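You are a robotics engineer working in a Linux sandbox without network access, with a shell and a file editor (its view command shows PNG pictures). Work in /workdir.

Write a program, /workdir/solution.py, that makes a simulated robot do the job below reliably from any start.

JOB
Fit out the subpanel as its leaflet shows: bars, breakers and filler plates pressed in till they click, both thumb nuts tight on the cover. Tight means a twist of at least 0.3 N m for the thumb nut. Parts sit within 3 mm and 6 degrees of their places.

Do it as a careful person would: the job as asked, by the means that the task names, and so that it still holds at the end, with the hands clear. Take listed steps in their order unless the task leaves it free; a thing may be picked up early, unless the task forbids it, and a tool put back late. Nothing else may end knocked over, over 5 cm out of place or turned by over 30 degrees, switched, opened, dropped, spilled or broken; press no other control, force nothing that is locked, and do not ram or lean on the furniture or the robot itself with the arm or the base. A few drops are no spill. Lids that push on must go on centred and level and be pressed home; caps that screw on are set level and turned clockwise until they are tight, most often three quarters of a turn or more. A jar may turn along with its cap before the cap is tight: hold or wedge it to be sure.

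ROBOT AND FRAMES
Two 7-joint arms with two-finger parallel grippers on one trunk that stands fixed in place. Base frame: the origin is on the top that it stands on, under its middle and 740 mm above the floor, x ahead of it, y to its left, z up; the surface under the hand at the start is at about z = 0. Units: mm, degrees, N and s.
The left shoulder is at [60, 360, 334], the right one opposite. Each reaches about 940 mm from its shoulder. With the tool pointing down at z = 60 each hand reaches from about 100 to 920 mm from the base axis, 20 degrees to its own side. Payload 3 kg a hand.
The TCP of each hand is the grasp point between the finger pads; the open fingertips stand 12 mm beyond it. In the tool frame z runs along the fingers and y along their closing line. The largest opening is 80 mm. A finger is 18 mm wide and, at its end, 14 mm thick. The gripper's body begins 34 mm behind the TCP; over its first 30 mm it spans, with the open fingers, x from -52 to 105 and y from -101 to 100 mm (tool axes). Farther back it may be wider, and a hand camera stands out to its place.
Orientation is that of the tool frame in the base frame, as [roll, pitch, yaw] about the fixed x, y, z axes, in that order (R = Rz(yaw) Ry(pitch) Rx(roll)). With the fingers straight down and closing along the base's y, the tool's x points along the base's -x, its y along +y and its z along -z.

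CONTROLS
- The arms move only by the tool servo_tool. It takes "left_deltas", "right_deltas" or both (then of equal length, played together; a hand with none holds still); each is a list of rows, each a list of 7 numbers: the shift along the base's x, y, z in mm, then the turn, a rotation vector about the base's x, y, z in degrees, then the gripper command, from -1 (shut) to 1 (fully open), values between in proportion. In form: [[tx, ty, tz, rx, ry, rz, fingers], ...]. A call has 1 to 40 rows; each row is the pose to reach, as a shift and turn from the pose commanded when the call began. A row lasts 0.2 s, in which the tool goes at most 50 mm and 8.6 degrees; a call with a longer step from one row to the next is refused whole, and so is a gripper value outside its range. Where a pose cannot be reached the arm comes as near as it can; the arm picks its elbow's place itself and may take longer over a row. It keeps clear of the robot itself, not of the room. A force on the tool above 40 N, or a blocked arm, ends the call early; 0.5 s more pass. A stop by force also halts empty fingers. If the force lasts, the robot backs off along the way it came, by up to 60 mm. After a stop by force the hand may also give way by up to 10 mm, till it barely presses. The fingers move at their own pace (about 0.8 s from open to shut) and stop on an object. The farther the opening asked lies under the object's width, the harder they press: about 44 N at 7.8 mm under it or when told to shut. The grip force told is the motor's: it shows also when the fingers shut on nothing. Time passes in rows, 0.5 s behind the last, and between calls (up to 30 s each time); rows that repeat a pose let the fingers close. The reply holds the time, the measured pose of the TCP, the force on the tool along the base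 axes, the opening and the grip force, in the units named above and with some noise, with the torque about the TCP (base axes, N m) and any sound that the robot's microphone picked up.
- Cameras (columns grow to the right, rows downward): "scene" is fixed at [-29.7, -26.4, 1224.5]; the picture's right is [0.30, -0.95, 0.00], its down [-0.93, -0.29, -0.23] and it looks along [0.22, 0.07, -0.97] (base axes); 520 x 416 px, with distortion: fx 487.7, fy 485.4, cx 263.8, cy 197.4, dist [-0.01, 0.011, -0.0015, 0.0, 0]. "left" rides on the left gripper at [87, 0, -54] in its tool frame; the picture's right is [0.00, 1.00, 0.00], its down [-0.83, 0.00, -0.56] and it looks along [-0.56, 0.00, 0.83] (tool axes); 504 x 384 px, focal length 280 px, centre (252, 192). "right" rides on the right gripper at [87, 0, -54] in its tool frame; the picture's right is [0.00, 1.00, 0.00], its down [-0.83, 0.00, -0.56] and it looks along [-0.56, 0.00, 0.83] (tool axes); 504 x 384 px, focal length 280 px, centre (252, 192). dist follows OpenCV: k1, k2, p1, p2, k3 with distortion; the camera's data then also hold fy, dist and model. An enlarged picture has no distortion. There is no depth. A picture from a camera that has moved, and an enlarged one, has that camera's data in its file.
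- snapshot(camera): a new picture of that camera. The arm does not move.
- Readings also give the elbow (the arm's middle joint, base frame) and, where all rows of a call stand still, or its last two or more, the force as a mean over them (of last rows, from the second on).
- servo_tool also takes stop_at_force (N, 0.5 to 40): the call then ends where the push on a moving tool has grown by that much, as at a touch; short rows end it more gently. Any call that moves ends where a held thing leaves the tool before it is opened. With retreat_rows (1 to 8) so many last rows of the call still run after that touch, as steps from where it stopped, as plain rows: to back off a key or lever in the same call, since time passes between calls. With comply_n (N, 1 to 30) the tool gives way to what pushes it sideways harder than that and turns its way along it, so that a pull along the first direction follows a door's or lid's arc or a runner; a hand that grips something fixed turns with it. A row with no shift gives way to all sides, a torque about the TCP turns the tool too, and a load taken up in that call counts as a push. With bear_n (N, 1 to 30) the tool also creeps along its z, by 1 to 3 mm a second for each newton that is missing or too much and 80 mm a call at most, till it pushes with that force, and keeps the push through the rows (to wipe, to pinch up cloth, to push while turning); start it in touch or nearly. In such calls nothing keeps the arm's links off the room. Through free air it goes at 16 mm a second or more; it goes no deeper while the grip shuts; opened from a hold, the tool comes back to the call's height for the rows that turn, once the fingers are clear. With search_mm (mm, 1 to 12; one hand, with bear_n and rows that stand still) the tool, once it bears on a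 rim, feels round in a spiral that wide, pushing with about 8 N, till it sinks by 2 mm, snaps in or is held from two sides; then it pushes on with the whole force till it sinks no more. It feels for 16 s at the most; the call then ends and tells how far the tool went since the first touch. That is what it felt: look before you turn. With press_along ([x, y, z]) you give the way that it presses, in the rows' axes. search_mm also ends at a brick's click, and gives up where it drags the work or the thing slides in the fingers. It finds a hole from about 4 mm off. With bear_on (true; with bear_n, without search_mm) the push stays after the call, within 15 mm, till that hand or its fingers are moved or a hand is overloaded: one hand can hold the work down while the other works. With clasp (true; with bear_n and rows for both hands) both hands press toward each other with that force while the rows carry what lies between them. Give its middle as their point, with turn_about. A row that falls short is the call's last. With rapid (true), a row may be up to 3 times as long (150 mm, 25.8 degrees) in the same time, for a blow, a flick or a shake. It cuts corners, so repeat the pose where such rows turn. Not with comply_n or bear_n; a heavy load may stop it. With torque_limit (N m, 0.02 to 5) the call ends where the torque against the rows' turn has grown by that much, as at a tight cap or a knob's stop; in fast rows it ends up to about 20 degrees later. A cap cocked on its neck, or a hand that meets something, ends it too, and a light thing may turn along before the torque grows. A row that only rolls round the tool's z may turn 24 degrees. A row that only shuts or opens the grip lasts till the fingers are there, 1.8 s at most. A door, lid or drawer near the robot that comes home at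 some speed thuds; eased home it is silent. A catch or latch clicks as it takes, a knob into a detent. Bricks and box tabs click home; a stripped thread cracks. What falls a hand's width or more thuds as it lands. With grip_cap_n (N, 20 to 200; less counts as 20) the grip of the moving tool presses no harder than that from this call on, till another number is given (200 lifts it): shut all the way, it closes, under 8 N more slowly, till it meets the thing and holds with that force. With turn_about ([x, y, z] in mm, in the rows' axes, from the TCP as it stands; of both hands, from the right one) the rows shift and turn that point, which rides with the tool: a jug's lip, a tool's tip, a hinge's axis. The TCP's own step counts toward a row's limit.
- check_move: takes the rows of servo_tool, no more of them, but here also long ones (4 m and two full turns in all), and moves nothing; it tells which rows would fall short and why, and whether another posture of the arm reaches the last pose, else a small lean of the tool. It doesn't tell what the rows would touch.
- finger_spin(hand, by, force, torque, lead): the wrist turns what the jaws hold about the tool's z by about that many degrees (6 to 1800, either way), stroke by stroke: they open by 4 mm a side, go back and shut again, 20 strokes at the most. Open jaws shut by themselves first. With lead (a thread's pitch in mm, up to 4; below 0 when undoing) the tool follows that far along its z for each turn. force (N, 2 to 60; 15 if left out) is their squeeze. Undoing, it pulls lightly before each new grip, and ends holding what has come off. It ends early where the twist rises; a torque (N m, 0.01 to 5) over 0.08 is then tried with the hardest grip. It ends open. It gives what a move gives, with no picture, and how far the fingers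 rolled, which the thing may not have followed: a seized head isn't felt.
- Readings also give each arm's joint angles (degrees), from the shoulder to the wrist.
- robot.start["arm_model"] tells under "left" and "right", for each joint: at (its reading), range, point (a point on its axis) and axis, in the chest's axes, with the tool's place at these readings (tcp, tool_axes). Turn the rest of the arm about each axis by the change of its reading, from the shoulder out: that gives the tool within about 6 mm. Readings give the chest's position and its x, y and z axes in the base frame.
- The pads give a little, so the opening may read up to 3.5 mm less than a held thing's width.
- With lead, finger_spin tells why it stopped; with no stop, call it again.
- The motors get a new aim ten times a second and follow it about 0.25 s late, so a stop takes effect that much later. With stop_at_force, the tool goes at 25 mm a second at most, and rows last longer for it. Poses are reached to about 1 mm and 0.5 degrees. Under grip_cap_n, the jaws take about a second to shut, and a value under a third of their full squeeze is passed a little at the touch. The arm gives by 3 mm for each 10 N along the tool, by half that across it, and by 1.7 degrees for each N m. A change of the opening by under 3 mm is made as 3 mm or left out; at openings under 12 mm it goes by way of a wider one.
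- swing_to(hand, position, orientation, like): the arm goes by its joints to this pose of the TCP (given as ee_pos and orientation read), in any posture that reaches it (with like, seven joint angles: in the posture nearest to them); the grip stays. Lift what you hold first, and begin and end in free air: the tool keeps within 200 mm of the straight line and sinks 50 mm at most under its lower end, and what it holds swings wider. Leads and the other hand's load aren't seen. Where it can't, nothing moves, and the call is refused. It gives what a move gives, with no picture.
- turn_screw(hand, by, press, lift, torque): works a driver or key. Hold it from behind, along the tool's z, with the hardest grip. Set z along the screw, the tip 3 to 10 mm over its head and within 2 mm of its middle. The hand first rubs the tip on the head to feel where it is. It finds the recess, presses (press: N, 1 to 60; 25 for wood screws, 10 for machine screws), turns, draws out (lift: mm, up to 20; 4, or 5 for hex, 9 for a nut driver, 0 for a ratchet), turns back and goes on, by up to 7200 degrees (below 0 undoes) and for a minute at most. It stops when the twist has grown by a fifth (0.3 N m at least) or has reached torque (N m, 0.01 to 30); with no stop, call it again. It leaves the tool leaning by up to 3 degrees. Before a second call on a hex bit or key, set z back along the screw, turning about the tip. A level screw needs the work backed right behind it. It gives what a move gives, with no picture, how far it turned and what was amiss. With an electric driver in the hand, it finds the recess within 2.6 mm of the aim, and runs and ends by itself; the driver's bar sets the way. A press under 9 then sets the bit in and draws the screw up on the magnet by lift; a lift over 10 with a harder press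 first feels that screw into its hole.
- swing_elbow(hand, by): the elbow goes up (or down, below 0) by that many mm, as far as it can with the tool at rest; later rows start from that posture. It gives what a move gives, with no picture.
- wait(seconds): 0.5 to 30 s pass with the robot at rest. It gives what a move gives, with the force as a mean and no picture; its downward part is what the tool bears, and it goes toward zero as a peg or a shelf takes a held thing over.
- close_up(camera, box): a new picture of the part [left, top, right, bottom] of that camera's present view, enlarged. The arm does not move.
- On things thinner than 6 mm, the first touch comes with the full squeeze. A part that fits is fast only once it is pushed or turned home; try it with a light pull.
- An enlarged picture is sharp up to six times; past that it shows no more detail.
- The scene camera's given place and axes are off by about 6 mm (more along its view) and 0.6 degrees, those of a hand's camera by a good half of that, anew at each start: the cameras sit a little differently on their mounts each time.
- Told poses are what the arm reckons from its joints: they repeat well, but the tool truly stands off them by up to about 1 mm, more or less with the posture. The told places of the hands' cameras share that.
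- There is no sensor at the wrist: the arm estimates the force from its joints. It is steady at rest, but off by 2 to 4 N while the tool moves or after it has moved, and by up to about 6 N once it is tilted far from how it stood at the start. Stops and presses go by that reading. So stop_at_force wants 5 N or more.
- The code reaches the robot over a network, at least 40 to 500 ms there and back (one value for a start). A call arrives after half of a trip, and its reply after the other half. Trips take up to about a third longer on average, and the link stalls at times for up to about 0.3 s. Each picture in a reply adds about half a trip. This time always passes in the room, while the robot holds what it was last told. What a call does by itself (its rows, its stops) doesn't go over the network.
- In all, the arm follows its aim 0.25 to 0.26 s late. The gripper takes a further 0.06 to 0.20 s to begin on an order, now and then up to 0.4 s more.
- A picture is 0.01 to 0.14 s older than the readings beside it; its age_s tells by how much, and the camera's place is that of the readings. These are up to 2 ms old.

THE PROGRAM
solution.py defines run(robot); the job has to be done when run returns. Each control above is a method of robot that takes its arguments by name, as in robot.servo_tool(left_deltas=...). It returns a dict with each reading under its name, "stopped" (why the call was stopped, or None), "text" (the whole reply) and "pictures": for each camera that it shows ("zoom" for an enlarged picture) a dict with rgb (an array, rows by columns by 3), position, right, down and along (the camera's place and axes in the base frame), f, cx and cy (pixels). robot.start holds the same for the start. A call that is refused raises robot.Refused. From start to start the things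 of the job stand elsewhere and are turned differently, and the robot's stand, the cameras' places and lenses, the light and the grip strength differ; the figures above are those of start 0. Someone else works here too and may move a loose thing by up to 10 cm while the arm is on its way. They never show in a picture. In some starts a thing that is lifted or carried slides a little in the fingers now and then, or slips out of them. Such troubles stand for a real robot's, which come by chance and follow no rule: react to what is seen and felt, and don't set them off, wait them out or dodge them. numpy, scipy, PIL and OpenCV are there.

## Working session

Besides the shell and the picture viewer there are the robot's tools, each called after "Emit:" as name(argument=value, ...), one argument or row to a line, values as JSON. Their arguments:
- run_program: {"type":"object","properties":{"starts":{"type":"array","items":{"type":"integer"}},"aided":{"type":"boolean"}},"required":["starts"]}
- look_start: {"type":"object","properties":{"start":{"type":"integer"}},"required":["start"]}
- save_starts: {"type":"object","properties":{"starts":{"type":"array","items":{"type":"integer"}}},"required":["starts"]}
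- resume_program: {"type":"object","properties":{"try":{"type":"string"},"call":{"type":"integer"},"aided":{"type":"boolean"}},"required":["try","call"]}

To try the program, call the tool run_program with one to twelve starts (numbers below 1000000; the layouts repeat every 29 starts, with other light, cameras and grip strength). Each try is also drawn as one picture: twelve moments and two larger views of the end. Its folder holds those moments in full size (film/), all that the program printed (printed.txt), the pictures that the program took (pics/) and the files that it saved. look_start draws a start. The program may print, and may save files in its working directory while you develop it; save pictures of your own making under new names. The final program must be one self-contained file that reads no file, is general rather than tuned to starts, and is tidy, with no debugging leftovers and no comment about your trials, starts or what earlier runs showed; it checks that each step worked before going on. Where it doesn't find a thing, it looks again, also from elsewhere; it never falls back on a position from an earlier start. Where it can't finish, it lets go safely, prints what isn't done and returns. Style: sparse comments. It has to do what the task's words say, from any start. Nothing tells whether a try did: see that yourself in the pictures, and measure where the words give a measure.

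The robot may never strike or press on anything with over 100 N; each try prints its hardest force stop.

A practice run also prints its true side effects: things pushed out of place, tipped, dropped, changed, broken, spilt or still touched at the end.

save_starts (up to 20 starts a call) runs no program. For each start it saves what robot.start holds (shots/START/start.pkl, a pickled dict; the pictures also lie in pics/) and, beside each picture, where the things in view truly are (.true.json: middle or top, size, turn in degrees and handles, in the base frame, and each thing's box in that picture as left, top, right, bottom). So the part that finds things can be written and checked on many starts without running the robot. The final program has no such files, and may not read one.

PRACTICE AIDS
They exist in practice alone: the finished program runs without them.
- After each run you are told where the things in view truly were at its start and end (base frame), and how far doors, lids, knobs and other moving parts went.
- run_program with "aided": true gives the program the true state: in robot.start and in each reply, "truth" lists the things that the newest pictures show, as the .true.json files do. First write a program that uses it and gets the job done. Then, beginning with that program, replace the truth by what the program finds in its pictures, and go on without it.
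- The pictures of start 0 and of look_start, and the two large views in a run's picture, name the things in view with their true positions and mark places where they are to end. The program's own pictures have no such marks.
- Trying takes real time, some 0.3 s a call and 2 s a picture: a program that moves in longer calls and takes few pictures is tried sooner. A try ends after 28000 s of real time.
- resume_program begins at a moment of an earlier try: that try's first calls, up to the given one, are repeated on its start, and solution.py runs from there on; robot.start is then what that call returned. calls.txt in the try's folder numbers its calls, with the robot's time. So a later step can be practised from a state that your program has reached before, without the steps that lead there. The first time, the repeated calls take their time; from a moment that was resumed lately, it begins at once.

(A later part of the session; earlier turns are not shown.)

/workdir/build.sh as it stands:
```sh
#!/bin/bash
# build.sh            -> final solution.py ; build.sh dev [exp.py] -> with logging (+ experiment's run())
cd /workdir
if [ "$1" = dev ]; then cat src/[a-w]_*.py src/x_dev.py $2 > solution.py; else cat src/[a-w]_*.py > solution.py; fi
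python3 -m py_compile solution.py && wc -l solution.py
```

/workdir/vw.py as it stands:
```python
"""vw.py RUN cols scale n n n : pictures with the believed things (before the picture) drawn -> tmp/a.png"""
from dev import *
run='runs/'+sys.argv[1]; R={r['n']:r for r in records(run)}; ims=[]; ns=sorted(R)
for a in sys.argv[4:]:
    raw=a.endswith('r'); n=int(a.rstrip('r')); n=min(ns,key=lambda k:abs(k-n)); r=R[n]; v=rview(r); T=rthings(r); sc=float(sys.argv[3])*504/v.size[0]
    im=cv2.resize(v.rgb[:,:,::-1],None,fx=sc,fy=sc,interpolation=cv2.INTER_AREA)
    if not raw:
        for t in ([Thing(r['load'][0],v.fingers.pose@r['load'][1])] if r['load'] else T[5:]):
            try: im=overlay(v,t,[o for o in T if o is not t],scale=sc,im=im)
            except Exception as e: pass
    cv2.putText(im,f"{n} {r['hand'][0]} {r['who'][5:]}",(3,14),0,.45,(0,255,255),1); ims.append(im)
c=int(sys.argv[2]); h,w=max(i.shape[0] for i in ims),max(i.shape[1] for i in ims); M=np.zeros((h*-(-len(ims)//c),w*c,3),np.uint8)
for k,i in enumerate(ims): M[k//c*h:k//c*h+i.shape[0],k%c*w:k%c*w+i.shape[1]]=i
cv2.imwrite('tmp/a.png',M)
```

Emit:
run_program(
  starts=[185,186,187,188,189,190,191,192,193,194,195,196],
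  aided=true,
)

```text
start 185: the program ran to its end; ended at 2038 s after 1003 calls; force stops 0; side effects: none; picture: runs/052_start185/film.png
truly, at the start (base frame, mm): subpanel cover middle [288.0, 548.0, 29.0], turned -178.0 degrees; white neutral bar middle [420.0, 396.0, 7.0], turned -19.0 degrees; green ground bar middle [509.0, 118.0, 7.0], turned 133.0 degrees; white main breaker middle [339.0, -34.0, 35.0], turned -82.0 degrees; red breaker middle [545.0, -143.0, 12.0], turned -116.0 degrees; blue breaker middle [432.0, -217.0, 12.0], turned -144.0 degrees; blue breaker middle [553.0, -46.0, 12.0], turned -43.0 degrees; yellow breaker middle [140.0, 75.0, 12.0], turned -52.0 degrees; red breaker middle [219.0, 61.0, 35.0], turned -3.0 degrees; blue breaker middle [298.0, -214.0, 12.0], turned 135.0 degrees; filler plate middle [352.0, -131.0, 11.0], turned -89.0 degrees; filler plate middle [123.0, -147.0, 11.0], turned 8.0 degrees; thumb nut middle [504.0, 198.0, 9.0], turned -100.0 degrees; thumb nut middle [484.0, 259.0, 9.0], turned 169.0 degrees; subpanel leaflet middle [668.0, 249.0, 133.0], turned -90.0 degrees; cover rest middle [377.0, 541.0, 9.0], turned -83.0 degrees
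truly, at the end (base frame, mm): subpanel cover middle [325.0, 199.0, 75.0], turned -90.0 degrees; white main breaker middle [353.0, 302.0, 51.0], turned -90.0 degrees; red breaker middle [353.0, 162.0, 51.0], turned -90.0 degrees; blue breaker middle [353.0, 238.0, 51.0], turned -90.0 degrees; blue breaker middle [353.0, 213.0, 51.0], turned -90.0 degrees; yellow breaker middle [353.0, 187.0, 51.0], turned -90.0 degrees; red breaker middle [353.0, 264.0, 51.0], turned -90.0 degrees; blue breaker middle [353.0, 136.0, 51.0], turned -90.0 degrees; filler plate middle [353.0, 110.0, 69.0], turned -90.0 degrees; filler plate middle [353.0, 85.0, 69.0], turned 90.0 degrees; thumb nut middle [305.0, 351.0, 74.0], turned 11.0 degrees; thumb nut middle [305.0, 49.0, 74.0], turned 136.0 degrees; cover rest middle [377.0, 541.0, 9.0], turned -83.0 degrees
The subpanel is fitted out.

start 186: the program ran to its end; ended at 2256 s after 1111 calls; force stops 2, the hardest at 40 N; side effects: none; picture: runs/052_start186/film.png
truly, at the start (base frame, mm): subpanel cover middle [292.0, 605.0, 30.0], turned 177.0 degrees; white neutral bar middle [490.0, 245.0, 12.0], turned -90.0 degrees; green ground bar middle [494.0, 133.0, 7.0], turned 121.0 degrees; white main breaker middle [182.0, 260.0, 25.0], turned -171.0 degrees; red breaker middle [167.0, -250.0, 12.0], turned -51.0 degrees; blue breaker middle [383.0, -135.0, 12.0], turned 94.0 degrees; blue breaker middle [443.0, -264.0, 12.0], turned -155.0 degrees; yellow breaker middle [557.0, -172.0, 12.0], turned 49.0 degrees; red breaker middle [304.0, -319.0, 12.0], turned -22.0 degrees; blue breaker middle [270.0, -165.0, 35.0], turned -93.0 degrees; filler plate middle [484.0, -47.0, 11.0], turned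 104.0 degrees; thumb nut middle [514.0, 327.0, 9.0], turned 105.0 degrees; thumb nut middle [442.0, 250.0, 9.0], turned 110.0 degrees; subpanel leaflet middle [654.0, 256.0, 133.0], turned -90.0 degrees; cover rest middle [318.0, 508.0, 9.0], turned -104.0 degrees; manifold leaflet middle [886.0, 230.0, 133.0], turned 90.0 degrees
truly, at the end (base frame, mm): subpanel cover middle [326.0, 199.0, 75.0], turned -90.0 degrees; white neutral bar middle [273.0, 266.0, 42.0], turned 90.0 degrees; green ground bar middle [273.0, 134.0, 42.0], turned -90.0 degrees; white main breaker middle [353.0, 302.0, 51.0], turned -90.0 degrees; red breaker middle [353.0, 162.0, 51.0], turned -90.0 degrees; blue breaker middle [353.0, 213.0, 51.0], turned -90.0 degrees; blue breaker middle [353.0, 136.0, 51.0], turned -90.0 degrees; yellow breaker middle [353.0, 187.0, 51.0], turned -90.0 degrees; red breaker middle [353.0, 263.0, 51.0], turned -90.0 degrees; blue breaker middle [353.0, 238.0, 51.0], turned -90.0 degrees; filler plate middle [354.0, 85.0, 69.0], turned -90.0 degrees; filler plate middle [354.0, 111.0, 69.0], turned 90.0 degrees; thumb nut middle [305.0, 49.0, 74.0], turned 31.0 degrees; thumb nut middle [305.0, 351.0, 74.0], turned -37.0 degrees
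The subpanel is fitted out.

start 187: the program ran to its end; ended at 2248 s after 1023 calls; force stops 0; side effects: none; picture: runs/052_start187/film.png
truly, at the start (base frame, mm): subpanel cover middle [331.0, 298.0, 29.0], turned -14.0 degrees; white neutral bar middle [500.0, -41.0, 7.0], turned 15.0 degrees; green ground bar middle [240.0, -279.0, 7.0], turned -66.0 degrees; white main breaker middle [527.0, -438.0, 25.0], turned -52.0 degrees; red breaker middle [508.0, -146.0, 12.0], turned 27.0 degrees; blue breaker middle [173.0, -469.0, 12.0], turned -128.0 degrees; blue breaker middle [400.0, -458.0, 12.0], turned -118.0 degrees; yellow breaker middle [359.0, -220.0, 12.0], turned -46.0 degrees; red breaker middle [355.0, -329.0, 12.0], turned -36.0 degrees; blue breaker middle [584.0, -269.0, 12.0], turned -112.0 degrees; filler plate middle [61.0, -152.0, 11.0], turned 112.0 degrees; filler plate middle [131.0, -50.0, 11.0], turned -135.0 degrees; thumb nut middle [476.0, 48.0, 9.0], turned -98.0 degrees; thumb nut middle [453.0, 138.0, 9.0], turned -16.0 degrees; subpanel leaflet middle [670.0, 31.0, 133.0], turned -90.0 degrees
truly, at the end (base frame, mm): subpanel cover middle [325.0, -1.0, 75.0], turned -90.0 degrees; white main breaker middle [353.0, 102.0, 51.0], turned -90.0 degrees; blue breaker middle [353.0, -64.0, 51.0], turned -90.0 degrees; red breaker middle [353.0, 64.0, 51.0], turned -90.0 degrees; blue breaker middle [353.0, 38.0, 51.0], turned -90.0 degrees; filler plate middle [353.0, -116.0, 69.0], turned -90.0 degrees; filler plate middle [353.0, -90.0, 69.0], turned 90.0 degrees; thumb nut middle [305.0, 151.0, 74.0], turned 159.0 degrees; thumb nut middle [305.0, -151.0, 74.0], turned -88.0 degrees
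The subpanel is fitted out.

start 188: the program ran to its end; ended at 1983 s after 1025 calls; force stops 0; side effects: none; picture: runs/052_start188/film.png
truly, at the start (base frame, mm): subpanel cover middle [395.0, 400.0, 31.0], turned 180.0 degrees; white neutral bar middle [523.0, -49.0, 7.0], turned 89.0 degrees; green ground bar middle [539.0, -176.0, 7.0], turned -49.0 degrees; white main breaker middle [313.0, -121.0, 25.0], turned 97.0 degrees; red breaker middle [418.0, -194.0, 12.0], turned 50.0 degrees; blue breaker middle [187.0, -247.0, 12.0], turned 5.0 degrees; blue breaker middle [425.0, -395.0, 12.0], turned 152.0 degrees; yellow breaker middle [230.0, -393.0, 12.0], turned 91.0 degrees; red breaker middle [115.0, -61.0, 12.0], turned -158.0 degrees; blue breaker middle [314.0, -233.0, 12.0], turned -92.0 degrees; filler plate middle [172.0, 145.0, 11.0], turned -84.0 degrees; filler plate middle [558.0, -288.0, 11.0], turned 91.0 degrees; thumb nut middle [508.0, 264.0, 9.0], turned -22.0 degrees; thumb nut middle [469.0, 199.0, 9.0], turned 13.0 degrees; subpanel leaflet middle [664.0, 140.0, 133.0], turned -90.0 degrees; cover rest middle [395.0, 400.0, 9.0], turned -90.0 degrees
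truly, at the end (base frame, mm): subpanel cover middle [326.0, 99.0, 75.0], turned -90.0 degrees; white neutral bar middle [273.0, 166.0, 42.0], turned 90.0 degrees; blue breaker middle [353.0, 113.0, 51.0], turned -90.0 degrees; yellow breaker middle [353.0, 87.0, 51.0], turned -90.0 degrees; red breaker middle [353.0, 62.0, 51.0], turned -90.0 degrees; blue breaker middle [353.0, 36.0, 51.0], turned -90.0 degrees; filler plate middle [354.0, -15.0, 69.0], turned -90.0 degrees; filler plate middle [354.0, 10.0, 69.0], turned 90.0 degrees; thumb nut middle [305.0, 251.0, 74.0], turned 87.0 degrees; thumb nut middle [305.0, -51.0, 74.0], turned -62.0 degrees
The subpanel is fitted out.

start 189: the program ran to its end; ended at 2084 s after 858 calls; force stops 0; side effects: none; picture: runs/052_start189/film.png
truly, at the start (base frame, mm): subpanel cover middle [344.0, 629.0, 23.0], turned 88.0 degrees; white neutral bar middle [470.0, -3.0, 7.0], turned -4.0 degrees; green ground bar middle [475.0, -55.0, 7.0], turned 177.0 degrees; red breaker middle [314.0, -161.0, 12.0], turned -68.0 degrees; blue breaker middle [293.0, -325.0, 12.0], turned -22.0 degrees; yellow breaker middle [463.0, -270.0, 12.0], turned 108.0 degrees; red breaker middle [161.0, 67.0, 12.0], turned 113.0 degrees; blue breaker middle [338.0, -42.0, 12.0], turned -64.0 degrees; filler plate middle [491.0, -144.0, 11.0], turned -18.0 degrees; filler plate middle [420.0, -152.0, 11.0], turned -153.0 degrees; thumb nut middle [503.0, 302.0, 9.0], turned 83.0 degrees; thumb nut middle [505.0, 170.0, 9.0], turned 161.0 degrees; cover rest middle [365.0, 531.0, 9.0], turned -77.0 degrees; subpanel leaflet middle [661.0, 329.0, 133.0], turned -89.0 degrees
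truly, at the end (base frame, mm): subpanel cover middle [325.0, 199.0, 75.0], turned -90.0 degrees; green ground bar middle [273.0, 134.0, 42.0], turned 89.0 degrees; white main breaker middle [353.0, 302.0, 51.0], turned -90.0 degrees; red breaker middle [353.0, 264.0, 51.0], turned -90.0 degrees; blue breaker middle [353.0, 238.0, 51.0], turned -90.0 degrees; blue breaker middle [353.0, 136.0, 51.0], turned -90.0 degrees; yellow breaker middle [353.0, 187.0, 51.0], turned -90.0 degrees; red breaker middle [353.0, 162.0, 51.0], turned -90.0 degrees; blue breaker middle [353.0, 213.0, 51.0], turned -90.0 degrees; filler plate middle [353.0, 110.0, 69.0], turned 90.0 degrees; filler plate middle [353.0, 84.0, 69.0], turned -90.0 degrees; thumb nut middle [305.0, 49.0, 74.0], turned 7.0 degrees; thumb nut middle [305.0, 351.0, 74.0], turned 31.0 degrees; cover rest middle [365.0, 531.0, 9.0], turned -77.0 degrees
The subpanel is fitted out.

start 190: the program ran to its end; ended at 2051 s after 1035 calls; force stops 0; side effects: none; picture: runs/052_start190/film.png
truly, at the start (base frame, mm): subpanel cover middle [232.0, 569.0, 31.0], turned -18.0 degrees; white neutral bar middle [488.0, 290.0, 7.0], turned -9.0 degrees; green ground bar middle [126.0, 65.0, 7.0], turned 141.0 degrees; white main breaker middle [190.0, -96.0, 25.0], turned -6.0 degrees; red breaker middle [323.0, -191.0, 12.0], turned -44.0 degrees; blue breaker middle [107.0, -212.0, 12.0], turned 143.0 degrees; blue breaker middle [442.0, -114.0, 12.0], turned 0.0 degrees; yellow breaker middle [324.0, -29.0, 12.0], turned -103.0 degrees; red breaker middle [610.0, -61.0, 12.0], turned 32.0 degrees; blue breaker middle [513.0, -276.0, 12.0], turned 65.0 degrees; filler plate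 middle [382.0, -327.0, 11.0], turned 176.0 degrees; filler plate middle [211.0, -313.0, 11.0], turned -158.0 degrees; thumb nut middle [454.0, 183.0, 9.0], turned 115.0 degrees; thumb nut middle [515.0, 217.0, 9.0], turned -99.0 degrees; subpanel leaflet middle [664.0, 240.0, 133.0], turned -90.0 degrees; cover rest middle [292.0, 535.0, 9.0], turned -81.0 degrees
truly, at the end (base frame, mm): subpanel cover middle [326.0, 199.0, 75.0], turned -90.0 degrees; white neutral bar middle [273.0, 266.0, 42.0], turned 90.0 degrees; green ground bar middle [273.0, 134.0, 42.0], turned -90.0 degrees; white main breaker middle [353.0, 302.0, 51.0], turned -90.0 degrees; red breaker middle [353.0, 264.0, 51.0], turned -90.0 degrees; blue breaker middle [353.0, 136.0, 51.0], turned -90.0 degrees; blue breaker middle [353.0, 213.0, 51.0], turned -90.0 degrees; yellow breaker middle [353.0, 187.0, 51.0], turned -90.0 degrees; red breaker middle [353.0, 162.0, 51.0], turned -90.0 degrees; blue breaker middle [353.0, 238.0, 51.0], turned -90.0 degrees; filler plate middle [354.0, 110.0, 69.0], turned -90.0 degrees; filler plate middle [354.0, 85.0, 69.0], turned -90.0 degrees; thumb nut middle [305.0, 49.0, 74.0], turned 72.0 degrees; thumb nut middle [305.0, 351.0, 74.0], turned 130.0 degrees; cover rest middle [292.0, 535.0, 9.0], turned -81.0 degrees
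The subpanel is fitted out.

start 191: the program ran to its end; ended at 1943 s after 1013 calls; force stops 0; side effects: none; picture: runs/052_start191/film.png
truly, at the start (base frame, mm): subpanel cover middle [344.0, 430.0, 23.0], turned 116.0 degrees; white neutral bar middle [518.0, 55.0, 12.0], turned -71.0 degrees; green ground bar middle [455.0, 1.0, 7.0], turned -89.0 degrees; white main breaker middle [378.0, -413.0, 25.0], turned 139.0 degrees; blue breaker middle [484.0, -204.0, 12.0], turned -124.0 degrees; blue breaker middle [526.0, -325.0, 12.0], turned 92.0 degrees; yellow breaker middle [227.0, -485.0, 12.0], turned 109.0 degrees; red breaker middle [216.0, -363.0, 12.0], turned 15.0 degrees; filler plate middle [253.0, -231.0, 11.0], turned 34.0 degrees; filler plate middle [369.0, -316.0, 11.0], turned 102.0 degrees; thumb nut middle [455.0, 182.0, 9.0], turned 73.0 degrees; thumb nut middle [455.0, -106.0, 9.0], turned -154.0 degrees; subpanel leaflet middle [664.0, 40.0, 133.0], turned -90.0 degrees; cover rest middle [355.0, 327.0, 9.0], turned -87.0 degrees
truly, at the end (base frame, mm): subpanel cover middle [324.0, -2.0, 75.0], turned -90.0 degrees; white main breaker middle [353.0, 102.0, 51.0], turned -90.0 degrees; red breaker middle [353.0, -38.0, 51.0], turned -90.0 degrees; blue breaker middle [353.0, 13.0, 51.0], turned -90.0 degrees; blue breaker middle [353.0, 38.0, 51.0], turned -90.0 degrees; yellow breaker middle [353.0, -13.0, 51.0], turned -90.0 degrees; red breaker middle [353.0, 63.0, 51.0], turned -90.0 degrees; blue breaker middle [353.0, -64.0, 51.0], turned -90.0 degrees; filler plate middle [352.0, -116.0, 69.0], turned 90.0 degrees; filler plate middle [352.0, -90.0, 69.0], turned 90.0 degrees; thumb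 nut middle [305.0, -151.0, 74.0], turned 1.0 degrees
The subpanel is fitted out.

start 192: the program ran to its end; ended at 2406 s after 1076 calls; force stops 0; side effects: none; picture: runs/052_start192/film.png
truly, at the start (base frame, mm): subpanel cover middle [327.0, 497.0, 25.0], turned -69.0 degrees; white neutral bar middle [477.0, 186.0, 7.0], turned 179.0 degrees; green ground bar middle [206.0, 135.0, 7.0], turned 99.0 degrees; white main breaker middle [313.0, -173.0, 25.0], turned 62.0 degrees; red breaker middle [398.0, -418.0, 12.0], turned 76.0 degrees; blue breaker middle [416.0, -292.0, 12.0], turned 47.0 degrees; blue breaker middle [443.0, -147.0, 12.0], turned 164.0 degrees; yellow breaker middle [492.0, 27.0, 12.0], turned -93.0 degrees; red breaker middle [163.0, -222.0, 12.0], turned -93.0 degrees; blue breaker middle [558.0, -183.0, 12.0], turned 16.0 degrees; filler plate middle [499.0, -55.0, 11.0], turned 94.0 degrees; thumb nut middle [481.0, 125.0, 9.0], turned -105.0 degrees; subpanel leaflet middle [663.0, 129.0, 133.0], turned -90.0 degrees; cover rest middle [313.0, 429.0, 9.0], turned -83.0 degrees
truly, at the end (base frame, mm): subpanel cover middle [325.0, 100.0, 75.0], turned -90.0 degrees; white neutral bar middle [273.0, 166.0, 42.0], turned 89.0 degrees; green ground bar middle [273.0, 34.0, 42.0], turned -90.0 degrees; white main breaker middle [353.0, 202.0, 51.0], turned -90.0 degrees; red breaker middle [353.0, 163.0, 51.0], turned -90.0 degrees; blue breaker middle [353.0, 138.0, 51.0], turned -90.0 degrees; blue breaker middle [353.0, 113.0, 51.0], turned -90.0 degrees; yellow breaker middle [353.0, 87.0, 51.0], turned -90.0 degrees; red breaker middle [353.0, 62.0, 51.0], turned -90.0 degrees; blue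 breaker middle [353.0, 36.0, 51.0], turned -90.0 degrees; filler plate middle [353.0, -15.0, 69.0], turned 90.0 degrees; filler plate middle [353.0, 11.0, 69.0], turned 90.0 degrees; thumb nut middle [305.0, -51.0, 74.0], turned 114.0 degrees; thumb nut middle [305.0, 251.0, 74.0], turned 152.0 degrees
The subpanel is fitted out.

start 193: the program ran to its end; ended at 2453 s after 1129 calls; force stops 1, the hardest at 40 N; side effects: none; picture: runs/052_start193/film.png
truly, at the start (base frame, mm): subpanel cover middle [396.0, 527.0, 26.0], turned -87.0 degrees; white neutral bar middle [485.0, 241.0, 7.0], turned 83.0 degrees; green ground bar middle [425.0, 3.0, 7.0], turned -103.0 degrees; white main breaker middle [216.0, -202.0, 25.0], turned 120.0 degrees; red breaker middle [459.0, -265.0, 12.0], turned 152.0 degrees; blue breaker middle [512.0, -144.0, 12.0], turned -172.0 degrees; blue breaker middle [275.0, -392.0, 12.0], turned -174.0 degrees; yellow breaker middle [340.0, -278.0, 12.0], turned -98.0 degrees; red breaker middle [443.0, -136.0, 12.0], turned 10.0 degrees; blue breaker middle [227.0, -96.0, 35.0], turned -69.0 degrees; filler plate middle [86.0, -84.0, 11.0], turned 84.0 degrees; filler plate middle [54.0, -193.0, 11.0], turned -157.0 degrees; thumb nut middle [417.0, 128.0, 9.0], turned 85.0 degrees; thumb nut middle [416.0, 290.0, 9.0], turned -63.0 degrees; subpanel leaflet middle [614.0, 140.0, 133.0], turned -90.0 degrees; manifold leaflet middle [836.0, 130.0, 133.0], turned 90.0 degrees
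truly, at the end (base frame, mm): subpanel cover middle [275.0, 99.0, 75.0], turned -90.0 degrees; white neutral bar middle [223.0, 166.0, 42.0], turned -90.0 degrees; white main breaker middle [303.0, 202.0, 51.0], turned -90.0 degrees; red breaker middle [303.0, 164.0, 51.0], turned -90.0 degrees; blue breaker middle [303.0, 113.0, 51.0], turned -90.0 degrees; blue breaker middle [303.0, 36.0, 51.0], turned -90.0 degrees; yellow breaker middle [303.0, 87.0, 51.0], turned -90.0 degrees; red breaker middle [303.0, 62.0, 51.0], turned -90.0 degrees; blue breaker middle [303.0, 138.0, 51.0], turned -90.0 degrees; filler plate middle [303.0, 10.0, 69.0], turned 90.0 degrees; filler plate middle [302.0, -16.0, 69.0], turned -90.0 degrees; thumb nut middle [255.0, -51.0, 74.0], turned 100.0 degrees; thumb nut middle [255.0, 251.0, 74.0], turned 127.0 degrees
The subpanel is fitted out.

start 194: the program ran to its end; ended at 2182 s after 951 calls; force stops 0; side effects: none; picture: runs/052_start194/film.png
truly, at the start (base frame, mm): subpanel cover middle [326.0, 632.0, 23.0], turned 75.0 degrees; white neutral bar middle [523.0, 100.0, 7.0], turned -82.0 degrees; green ground bar middle [552.0, -25.0, 7.0], turned 147.0 degrees; white main breaker middle [82.0, 150.0, 25.0], turned -100.0 degrees; red breaker middle [137.0, -3.0, 12.0], turned 111.0 degrees; blue breaker middle [476.0, -240.0, 12.0], turned 62.0 degrees; blue breaker middle [446.0, -68.0, 12.0], turned 110.0 degrees; yellow breaker middle [353.0, -168.0, 12.0], turned -159.0 degrees; red breaker middle [296.0, -52.0, 12.0], turned 59.0 degrees; blue breaker middle [249.0, -249.0, 12.0], turned 122.0 degrees; filler plate middle [190.0, 201.0, 11.0], turned 4.0 degrees; filler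 plate middle [134.0, -170.0, 11.0], turned -95.0 degrees; thumb nut middle [462.0, 198.0, 9.0], turned -165.0 degrees; thumb nut middle [510.0, 322.0, 9.0], turned 57.0 degrees; cover rest middle [318.0, 555.0, 9.0], turned -88.0 degrees; subpanel leaflet middle [664.0, 240.0, 133.0], turned -90.0 degrees
truly, at the end (base frame, mm): subpanel cover middle [326.0, 199.0, 75.0], turned -90.0 degrees; white neutral bar middle [273.0, 266.0, 42.0], turned 90.0 degrees; green ground bar middle [273.0, 134.0, 42.0], turned -90.0 degrees; white main breaker middle [353.0, 302.0, 51.0], turned -90.0 degrees; red breaker middle [353.0, 162.0, 51.0], turned -90.0 degrees; blue breaker middle [353.0, 238.0, 51.0], turned -90.0 degrees; blue breaker middle [353.0, 136.0, 51.0], turned -90.0 degrees; yellow breaker middle [353.0, 187.0, 51.0], turned -90.0 degrees; red breaker middle [353.0, 263.0, 51.0], turned -90.0 degrees; blue breaker middle [353.0, 213.0, 51.0], turned -90.0 degrees; filler plate middle [354.0, 84.0, 69.0], turned 90.0 degrees; filler plate middle [354.0, 110.0, 69.0], turned -90.0 degrees; thumb nut middle [305.0, 49.0, 74.0], turned 152.0 degrees; thumb nut middle [305.0, 351.0, 74.0], turned -141.0 degrees; cover rest middle [318.0, 555.0, 9.0], turned -88.0 degrees
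The subpanel is fitted out.

start 195: the program ran to its end; ended at 1936 s after 950 calls; force stops 0; side effects: none; picture: runs/052_start195/film.png
truly, at the start (base frame, mm): subpanel cover middle [321.0, 522.0, 30.0], turned 15.0 degrees; white neutral bar middle [539.0, 244.0, 12.0], turned -87.0 degrees; green ground bar middle [466.0, 45.0, 7.0], turned -100.0 degrees; white main breaker middle [312.0, -33.0, 25.0], turned 3.0 degrees; red breaker middle [623.0, -61.0, 12.0], turned 100.0 degrees; blue breaker middle [376.0, -186.0, 12.0], turned 34.0 degrees; blue breaker middle [558.0, -190.0, 12.0], turned 81.0 degrees; yellow breaker middle [207.0, -202.0, 12.0], turned 69.0 degrees; red breaker middle [480.0, -85.0, 12.0], turned -163.0 degrees; blue breaker middle [414.0, -318.0, 12.0], turned 1.0 degrees; filler plate middle [90.0, 45.0, 11.0], turned -52.0 degrees; thumb nut middle [523.0, 74.0, 9.0], turned 110.0 degrees; thumb nut middle [446.0, 218.0, 9.0], turned 137.0 degrees; subpanel leaflet middle [667.0, 315.0, 133.0], turned -91.0 degrees; cover rest middle [416.0, 525.0, 9.0], turned -88.0 degrees
truly, at the end (base frame, mm): subpanel cover middle [325.0, 199.0, 75.0], turned -90.0 degrees; white main breaker middle [353.0, 302.0, 51.0], turned -90.0 degrees; red breaker middle [353.0, 162.0, 51.0], turned -90.0 degrees; blue breaker middle [353.0, 213.0, 51.0], turned -90.0 degrees; blue breaker middle [353.0, 136.0, 51.0], turned -90.0 degrees; yellow breaker middle [353.0, 187.0, 51.0], turned -90.0 degrees; red breaker middle [353.0, 264.0, 51.0], turned -90.0 degrees; blue breaker middle [353.0, 238.0, 51.0], turned -90.0 degrees; filler plate middle [353.0, 84.0, 69.0], turned 90.0 degrees; filler plate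 middle [353.0, 110.0, 69.0], turned -90.0 degrees; thumb nut middle [305.0, 351.0, 74.0], turned -171.0 degrees; thumb nut middle [305.0, 49.0, 74.0], turned 153.0 degrees
The subpanel is fitted out.

start 196: the program ran to its end; ended at 1977 s after 961 calls; force stops 0; side effects: none; picture: runs/052_start196/film.png
truly, at the start (base frame, mm): subpanel cover middle [387.0, 629.0, 31.0], turned 7.0 degrees; white neutral bar middle [494.0, 175.0, 7.0], turned -90.0 degrees; green ground bar middle [501.0, 6.0, 7.0], turned 157.0 degrees; white main breaker middle [182.0, -17.0, 25.0], turned 79.0 degrees; red breaker middle [499.0, -213.0, 12.0], turned -167.0 degrees; blue breaker middle [355.0, -91.0, 12.0], turned 112.0 degrees; blue breaker middle [347.0, -229.0, 12.0], turned 163.0 degrees; yellow breaker middle [128.0, -218.0, 12.0], turned 16.0 degrees; red breaker middle [390.0, -24.0, 12.0], turned -145.0 degrees; blue breaker middle [193.0, -124.0, 12.0], turned 104.0 degrees; filler plate middle [624.0, -95.0, 11.0], turned -43.0 degrees; filler plate middle [143.0, 128.0, 11.0], turned 16.0 degrees; thumb nut middle [445.0, 412.0, 9.0], turned 23.0 degrees; thumb nut middle [527.0, 372.0, 9.0], turned -65.0 degrees; cover rest middle [363.0, 545.0, 9.0], turned -93.0 degrees; subpanel leaflet middle [670.0, 252.0, 133.0], turned -91.0 degrees
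truly, at the end (base frame, mm): subpanel cover middle [324.0, 199.0, 75.0], turned -90.0 degrees; white neutral bar middle [273.0, 266.0, 42.0], turned -90.0 degrees; white main breaker middle [353.0, 302.0, 51.0], turned -90.0 degrees; red breaker middle [353.0, 264.0, 51.0], turned -90.0 degrees; blue breaker middle [353.0, 137.0, 51.0], turned -90.0 degrees; blue breaker middle [353.0, 213.0, 51.0], turned -90.0 degrees; yellow breaker middle [353.0, 187.0, 51.0], turned -90.0 degrees; red breaker middle [353.0, 162.0, 51.0], turned -90.0 degrees; blue breaker middle [353.0, 238.0, 51.0], turned -90.0 degrees; filler plate middle [352.0, 110.0, 69.0], turned 90.0 degrees; filler plate middle [352.0, 84.0, 69.0], turned -90.0 degrees; thumb nut middle [305.0, 351.0, 74.0], turned -78.0 degrees; thumb nut middle [305.0, 49.0, 74.0], turned -167.0 degrees; cover rest middle [363.0, 544.0, 9.0], turned -93.0 degrees
The subpanel is fitted out.
```

```bash
cd /workdir && cp -r src bak/run052 && ./build.sh && cp solution.py bak/final052.py && W=520 ./sm.py '052_*' | sed 's/ END cpu.*//'; grep -h "feel<click" runs/052_*/log.txt | sed -E "s/.*'stop_at_force': ([0-9]+)\}(.*)/\1 \2/" | awk '{print $1, $3}' | sort | uniq -c
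```

```text
2058 solution.py
052_start185 t=2038 ........ 
    AUDIT BAD filler plate [ 123.67 -144.02   11.  ] 3.05 180.0 0 0.69
    | WB146 phs <188 did not click> s | GB201 phs | MB245 ps | RB266 ps | BB287 pdps <324 the right arm did not get through: stopp> <324 slipped out of the fingers> .pdps | BB381 p <390 was missed> .pdp <431 slipped out of the fingers> .ps | YB456 pd <469 the right ... ot fold so far> ps | TN739 p <754 slipped out of the fingers> .ps | TN839 p <848 lies differently> phs | FP942 ps | FP968 p <972 lies differently> ps
052_start186 t=2256 ........ | WB150 G <170 lies differently> p..ps | GB222 Gp.p <277 slipped out of the fingers> .p <294 slipped out of the fingers> .p <309 slipped out of the fingers> .p <326 slipped out of the fingers> .phs | MB370 G [40N@377] Gpdpdps | RB467 pdps | BB516 ps | BB542 pdps | YB590 pdpdps | RB658 pdpdps | BB731 pdps | C784 pdps | TN838 pdps | TN938 ps | FP1012 ps | FP1037 Gpdps
052_start187 t=2248 ........ | WB167 phs | GB208 p.phs | MB275 pdp <302 is not where it was> .ps | RB331 pdpdps | BB400 pdps | BB446 pdps | YB492 p <503 slipped out of the fingers> .pdpdps | RB580 pdpdps | BB648 pdpd <689 the right arm did not get through: stopp> <689 slipped out of the fingers> .ps | C715 ps | TN736 ps | TN807 pdps | FP901 pdps | FP949 Gpdps
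052_start188 t=1982 ........ 
    AUDIT BAD rest [396.79 411.88   9.  ] 12.02 0.0 0 0.13
    | WB165 phs | GB208 ph <235 was not passed over> h <254 was not passed over> d <268 is not where it was> .phs | MB314 pdpdps | RB384 pdps | BB429 pdps | BB476 pdps | YB528 pdpdps | RB600 pdpdps | BB677 pdpdps | C751 ps | TN777 ps | TN858 pdps | FP952 ps | FP978 pdps
052_start189 t=2084 ........ | WB153 phs | GB197 phs | MB243 pdps | RB296 pdps | BB350 pdps | BB396 pdps | YB449 pdps | RB493 pdpdps | BB561 pdpdps | C635 ps | TN662 ps | TN735 ps | FP806 ps | FP831 ps
052_start190 t=2051 ........ | WB150 phs | GB194 p <207 was missed> .p.p <249 was missed> .phs | MB303 p <315 slipped out of the fingers> .pdps | RB375 pdps | BB420 pdps | BB465 pd <479 the right arm did not get through: stopp> <479 slipped out of the fingers> .p <495 slipped out of the fingers> .pdps | YB545 pdps | RB598 pdpdps | BB665 p <673 swing_to was refused: it found no way th> pdpdps | C745 ps | TN773 ps | TN849 pdps | FP948 ps | FP972 pdps
052_start191 t=1944 ........ | WB164 p.ps | GB205 Gphs | MB266 pdpdps | RB336 pdp <372 slipped out of the fingers> .ps | BB399 pdps | BB444 pdpdps | YB512 pdpdps | RB581 pdpdps | BB657 pdpdp <712 was missed> .pdps | C764 ps | TN788 ps | TN864 ps | FP942 ps | FP963 pdps
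052_start192 t=2406 ........ | WB167 phs | GB212 G <246 lies differently> phs | MB294 pdpdps | RB367 pdpdps | BB436 pdps | BB480 p <491 was missed> .pdpdps | YB571 pdpdps | RB645 pdpdps | BB720 pdpdps | C791 ps | TN819 ps | TN910 ps | FP984 pdps | FP1030 Gps
052_start193 t=2453 ........ | WB169 G [40N@180] G <198 lies differently> G <215 lies differently> p.phs | GB274 Gp.phs | MB351 pdpdps | RB426 pdps | BB471 pdps | BB523 pdp <556 was missed> .pdps | YB607 pdpdps | RB683 pdpdps | BB751 pdpdps | C829 ps | TN854 ps | TN928 pdps | FP1028 pdps | FP1076 Gps
052_start194 t=2182 ........ | WB142 Gp.phs | GB216 phs | MB261 pdpdps | RB334 pdpdps | BB410 pdps | BB454 pdps | YB500 pdps | RB552 pdpdps | BB623 pdps | C667 ps | TN694 pdps | TN793 pdps | FP895 ps | FP922 ps
052_start195 t=1936 ........ | WB150 G <168 lies differently> ps | GB194 phs | MB237 pdps | RB282 pdps | BB326 pd <339 the right arm did not get through: stopp> <339 slipped out of the fingers> .p <355 slipped out of the fingers> .pdps | BB404 pdps | YB449 pdps | RB495 pdpdps | BB562 pdps | C606 ps | TN632 ps | TN704 pd <721 the left arm did not get through: stoppe> <721 slipped out of the fingers> .pdps | FP820 pdps <863 has slid in the fingers> dps | FP901 Gps
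052_start196 t=1977 ........ | WB144 G <161 lies differently> phs | GB201 phs | MB246 pdpdps | RB313 p <324 was missed> .pdps | BB372 pdps | BB418 pdps | YB471 pdpdps | RB548 pdpdps | BB623 pdpdps | C692 ps | TN719 pdps | TN827 ps | FP904 ps | FP930 ps
     10 26 pan,
    108 26 snap
      1 32 pan,
```

View /workdir/runs/052_start187/film.png

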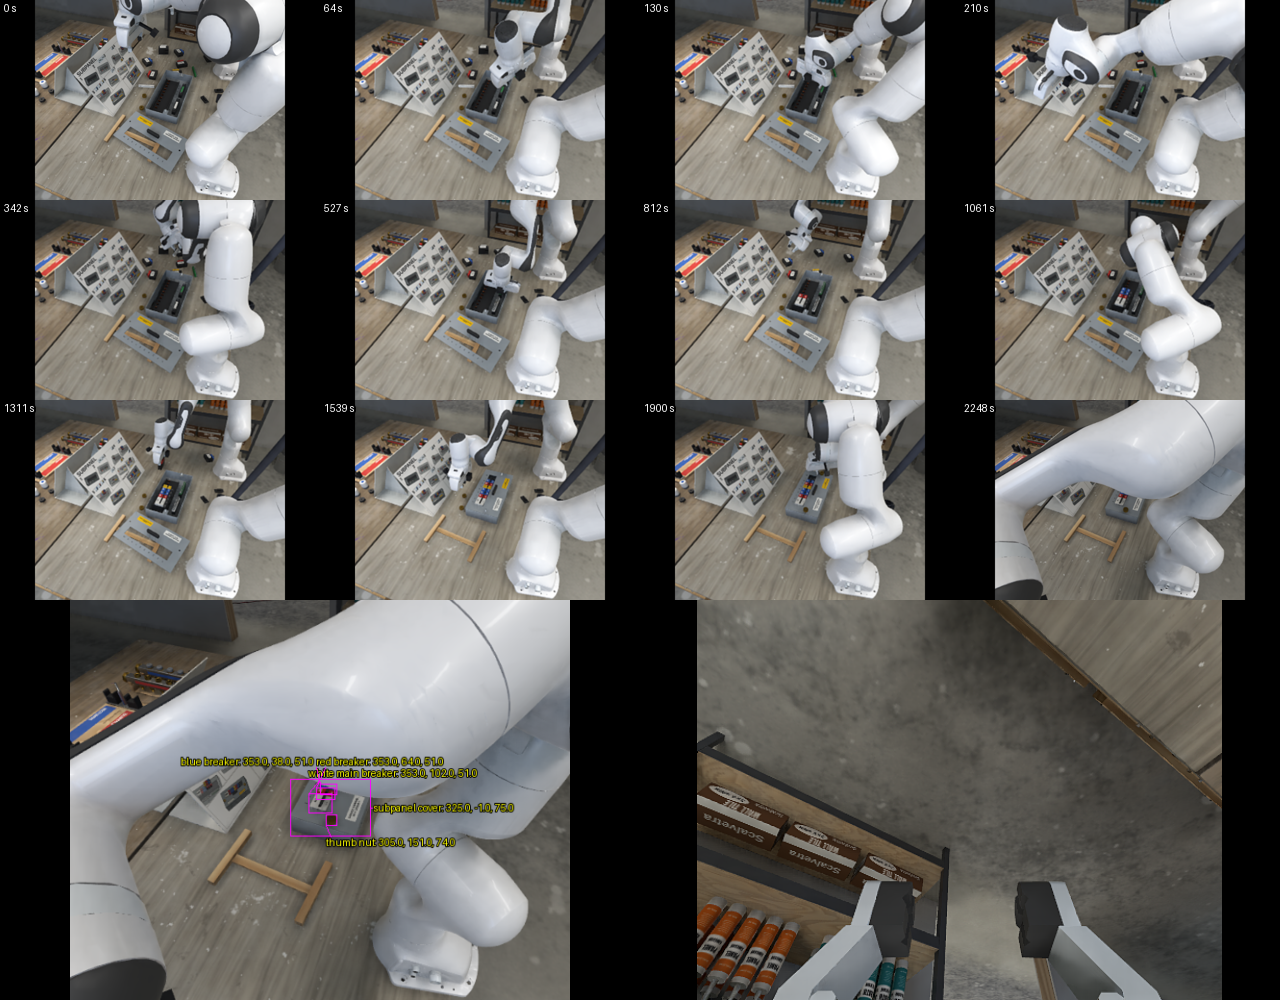

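```bash
cd /workdir && grep -c "pan," runs/052_*/log.txt | tr '\n' ' '; grep -h "heard" runs/052_*/log.txt runs/051_*/log.txt | sed -E 's/.*(heard:[a-z, ]*).*/\1/; s/ (stopped|stops|the).*//' | sort | uniq -c; sed -n '/^# 18[4-8] /,+1p' runs/052_start185/log.txt | cut -c1-230; sed -n '/^# 19[6-9] /p' runs/052_start185/log.txt | cut -c1-230; sed -n '/^# 22[6-9] /,/^# 236 /p' runs/052_start188/log.txt | cut -c1-230
```

```text
runs/052_start185/log.txt:0 runs/052_start186/log.txt:0 runs/052_start187/log.txt:0 runs/052_start188/log.txt:0 runs/052_start189/log.txt:0 runs/052_start190/log.txt:0 runs/052_start191/log.txt:0 runs/052_start192/log.txt:0 runs/052_start193/log.txt:887 runs/052_start194/log.txt:0 runs/052_start195/log.txt:0 runs/052_start196/log.txt:0     259 heard: snap
      7 heard: thud
# 184 r move<feel<seat 308.0 [272.5 267.   59.6] F [ 1.4 -0.8  0.5] w 14.8 {'stop_at_force': 15}
# 185 r move<feel<lower 310.1 [272.9 266.4  54.9] F [ 0.6 -3.   0.6] w 14.8 {'stop_at_force': 7} stopped in row 7 (right hand): the force on the tool changed by as much as was asked; the commanded pose now lies on the row's line, 
# 186 r move<bear<lower 313.3 [273.5 265.7  49.2] F [ -1.8 -11.8  13.9] w 14.8 {'bear_n': 16, 'press_along': [0, 0, -1]}
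# 187 r move<bear<lower 328.8 [273.4 265.4  49.4] F [-0.7 -1.5  2.1] w 14.8 {'bear_n': 16, 'press_along': [0, 0, -1], 'search_mm': 3} the right tool went since the first touch: [-0.1, -0.3, 0.2] stopped in row 13 (right hand): it 
# 188 r move<dip<__exit__ 331.1 [273.2 265.6 144.6] F [ 0.7 -1.2 -0.9] w 14.8 
SETBACK 188 the white bar did not click
# 196 r look<gauge<gauge close_up
# 197 r move<feel<seat 349.9 [273.6 266.2  61. ] F [ 0.4 -1.3  0.1] w 14.8 {'stop_at_force': 15}
# 198 r move<feel<lower 353.9 [273.1 267.   49.5] F [-0.9 -1.8  0.9] w 14.8 {'stop_at_force': 7} stopped in row 17 (right hand): the force on the tool changed by as much as was asked; the commanded pose now lies on the row's line,
# 199 r move<feel<click 357.4 [273.1 266.8  48.5] F [-0.2 -2.3  0.7] w 14.8 {'stop_at_force': 26} heard: snap stopped in row 14 (right hand): the force on the tool changed by as much as was asked; the commanded pose now lies on th
# 226 l travel<hand_over<g 363.6 [ 332.8 -135.2  194.5] F [-0.2 -2.8 -1.7] w 37.4 {'seconds': 0.5}
# 227 r look<gauge<gauge close_up
   gauge 1.7s False 0.42 0.44 [38.    8.52 12.  ] [-0.26 -0.97 -0.  ]
# 228 l move<grip<hand_over 366.7 [ 332.8 -135.2  194.4] F [-0.1 -2.8 -1.7] w 80.0 
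# 229 l look<hand_over<g close_up
# 230 l move<grip<hand_over 368.3 [ 332.8 -135.2  194.4] F [ 0.  -2.9 -1.6] w 36.3 
# 231 l move<feel<hand_over 370.2 [ 351.9 -146.5  174.3] F [-0.5 -4.3 -1.1] w 36.3 {'stop_at_force': 10.0}
# 232 l move<feel<hand_over 373.6 [ 377.6 -161.   146.6] F [-1.5 -4.2 -0.9] w 36.3 {'stop_at_force': 10.0}
# 233 l move<grip<seize 374.9 [ 377.7 -161.   146.5] F [-1.3 -4.2 -1. ] w 0.0 
# 234 l move<grip<seize 376.3 [ 377.7 -160.9  146.4] F [-1.3 -4.1 -0.9] w 35.9 
# 235 l move<hand_over<g 378.4 [ 333.5 -135.6  193.9] F [-0.4 -3.9 -0.6] w 35.9 
SETBACK 235 the green bar was not passed over
>> hand_over 16 [ 0.    0.   15.92] [ 0.26 -0.   -0.97]
# 236 l swing<travel<park 382.0 [331.3 -65.1 431. ] F [ 0.3 -4.6 -3.4] w 35.9 
```

```bash
cd /workdir && grep -m2 "pan," runs/052_start193/log.txt | cut -c1-400;  grep "feel<click" runs/052_start193/log.txt | head -3 | cut -c1-330; export OMP_NUM_THREADS=1; grep -n "gauge" runs/052_start188/log.txt | sed -n 13,26p | cut -c1-120; python3 vw.py 052_start188 4 0.62 216 227 229 248 
```

```text
# 1 r swing<travel<park 2.0 [ 379.9 -360.4  777.8] F [-1.4  0.4  1.6] w 80.0  head pan, tilt: [12.4, 67.5]
# 2 r travel<park<travel 3.2 [ 380.9 -360.   778. ] F [-1.9  0.1  1. ] w 80.0 {'seconds': 0.5} head pan, tilt: [12.4, 67.5]
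# 271 r move<feel<click 530.8 [223.5 190.9  49.2] F [-1.9 -1.9  4.7] w 15.0 {'stop_at_force': 26} head pan, tilt: [12.4, 67.5] stops so far: 1, the hardest at 40 N stopped in row 12 (right hand): the force on the tool changed by as much as was asked; the commanded pose now lies on the row's line, as far along as the tool got
# 272 r move<feel<click 534.2 [223.4 190.5  48. ] F [-2.1 -0.2  2.6] w 15.0 {'stop_at_force': 32} head pan, tilt: [12.4, 67.5] heard: snap stops so far: 1, the hardest at 40 N stopped in row 13 (right hand): the force on the tool changed by as much as was asked; the commanded pose now lies on the row's line, as far along as the 
# 349 l move<feel<click 700.8 [223.3  10.7  46.2] F [-0.4 -0.4  1.4] w 15.1 {'stop_at_force': 26} head pan, tilt: [12.4, 67.5] heard: snap stops so far: 1, the hardest at 40 N stopped in row 11 (left hand): the force on the tool changed by as much as was asked; the commanded pose now lies on the row's line, as far along as the t
299:# 227 r look<gauge<gauge close_up
300:   gauge 1.7s False 0.42 0.44 [38.    8.52 12.  ] [-0.26 -0.97 -0.  ]
321:# 246 r look<gauge<gauge close_up
322:   gauge 1.8s False 0.42 0.44 [38.    8.52 12.  ] [-0.26 -0.97 -0.  ]
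338:# 260 r look<gauge<gauge close_up
339:   gauge 1.5s False 0.27 0.28 [38.    8.52 12.  ] [-0.26 -0.97 -0.  ]
341:# 262 r look<gauge<gauge close_up
342:   gauge 1.5s False 0.22 0.23 [38.    8.52 12.  ] [-0.26 -0.97 -0.  ]
371:# 284 r look<gauge<gauge close_up
372:   gauge 0.1s True 0.82 0.82 [-37.02   8.59  11.93] [ 0.26 -0.97 -0.  ]
381:# 292 r look<gauge<gauge close_up
382:   gauge 3.0s True 0.72 0.86 [-37.42   7.37  12.02] [ 0.23 -0.97  0.  ]
391:# 301 l look<gauge<gauge close_up
392:   gauge 0.1s True 0.95 0.95 [-1.27 -0.32 16.02] [-0.26  0.   -0.97]
```

View /workdir/tmp/a.png

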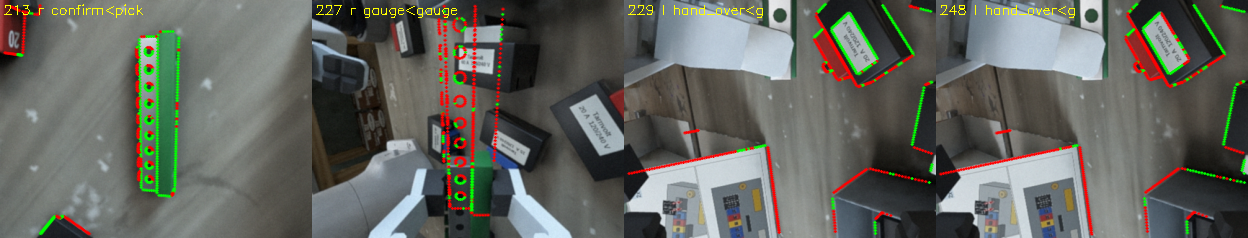

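```bash
cd /workdir && ./build.sh dev
```

```text
2164 solution.py
```

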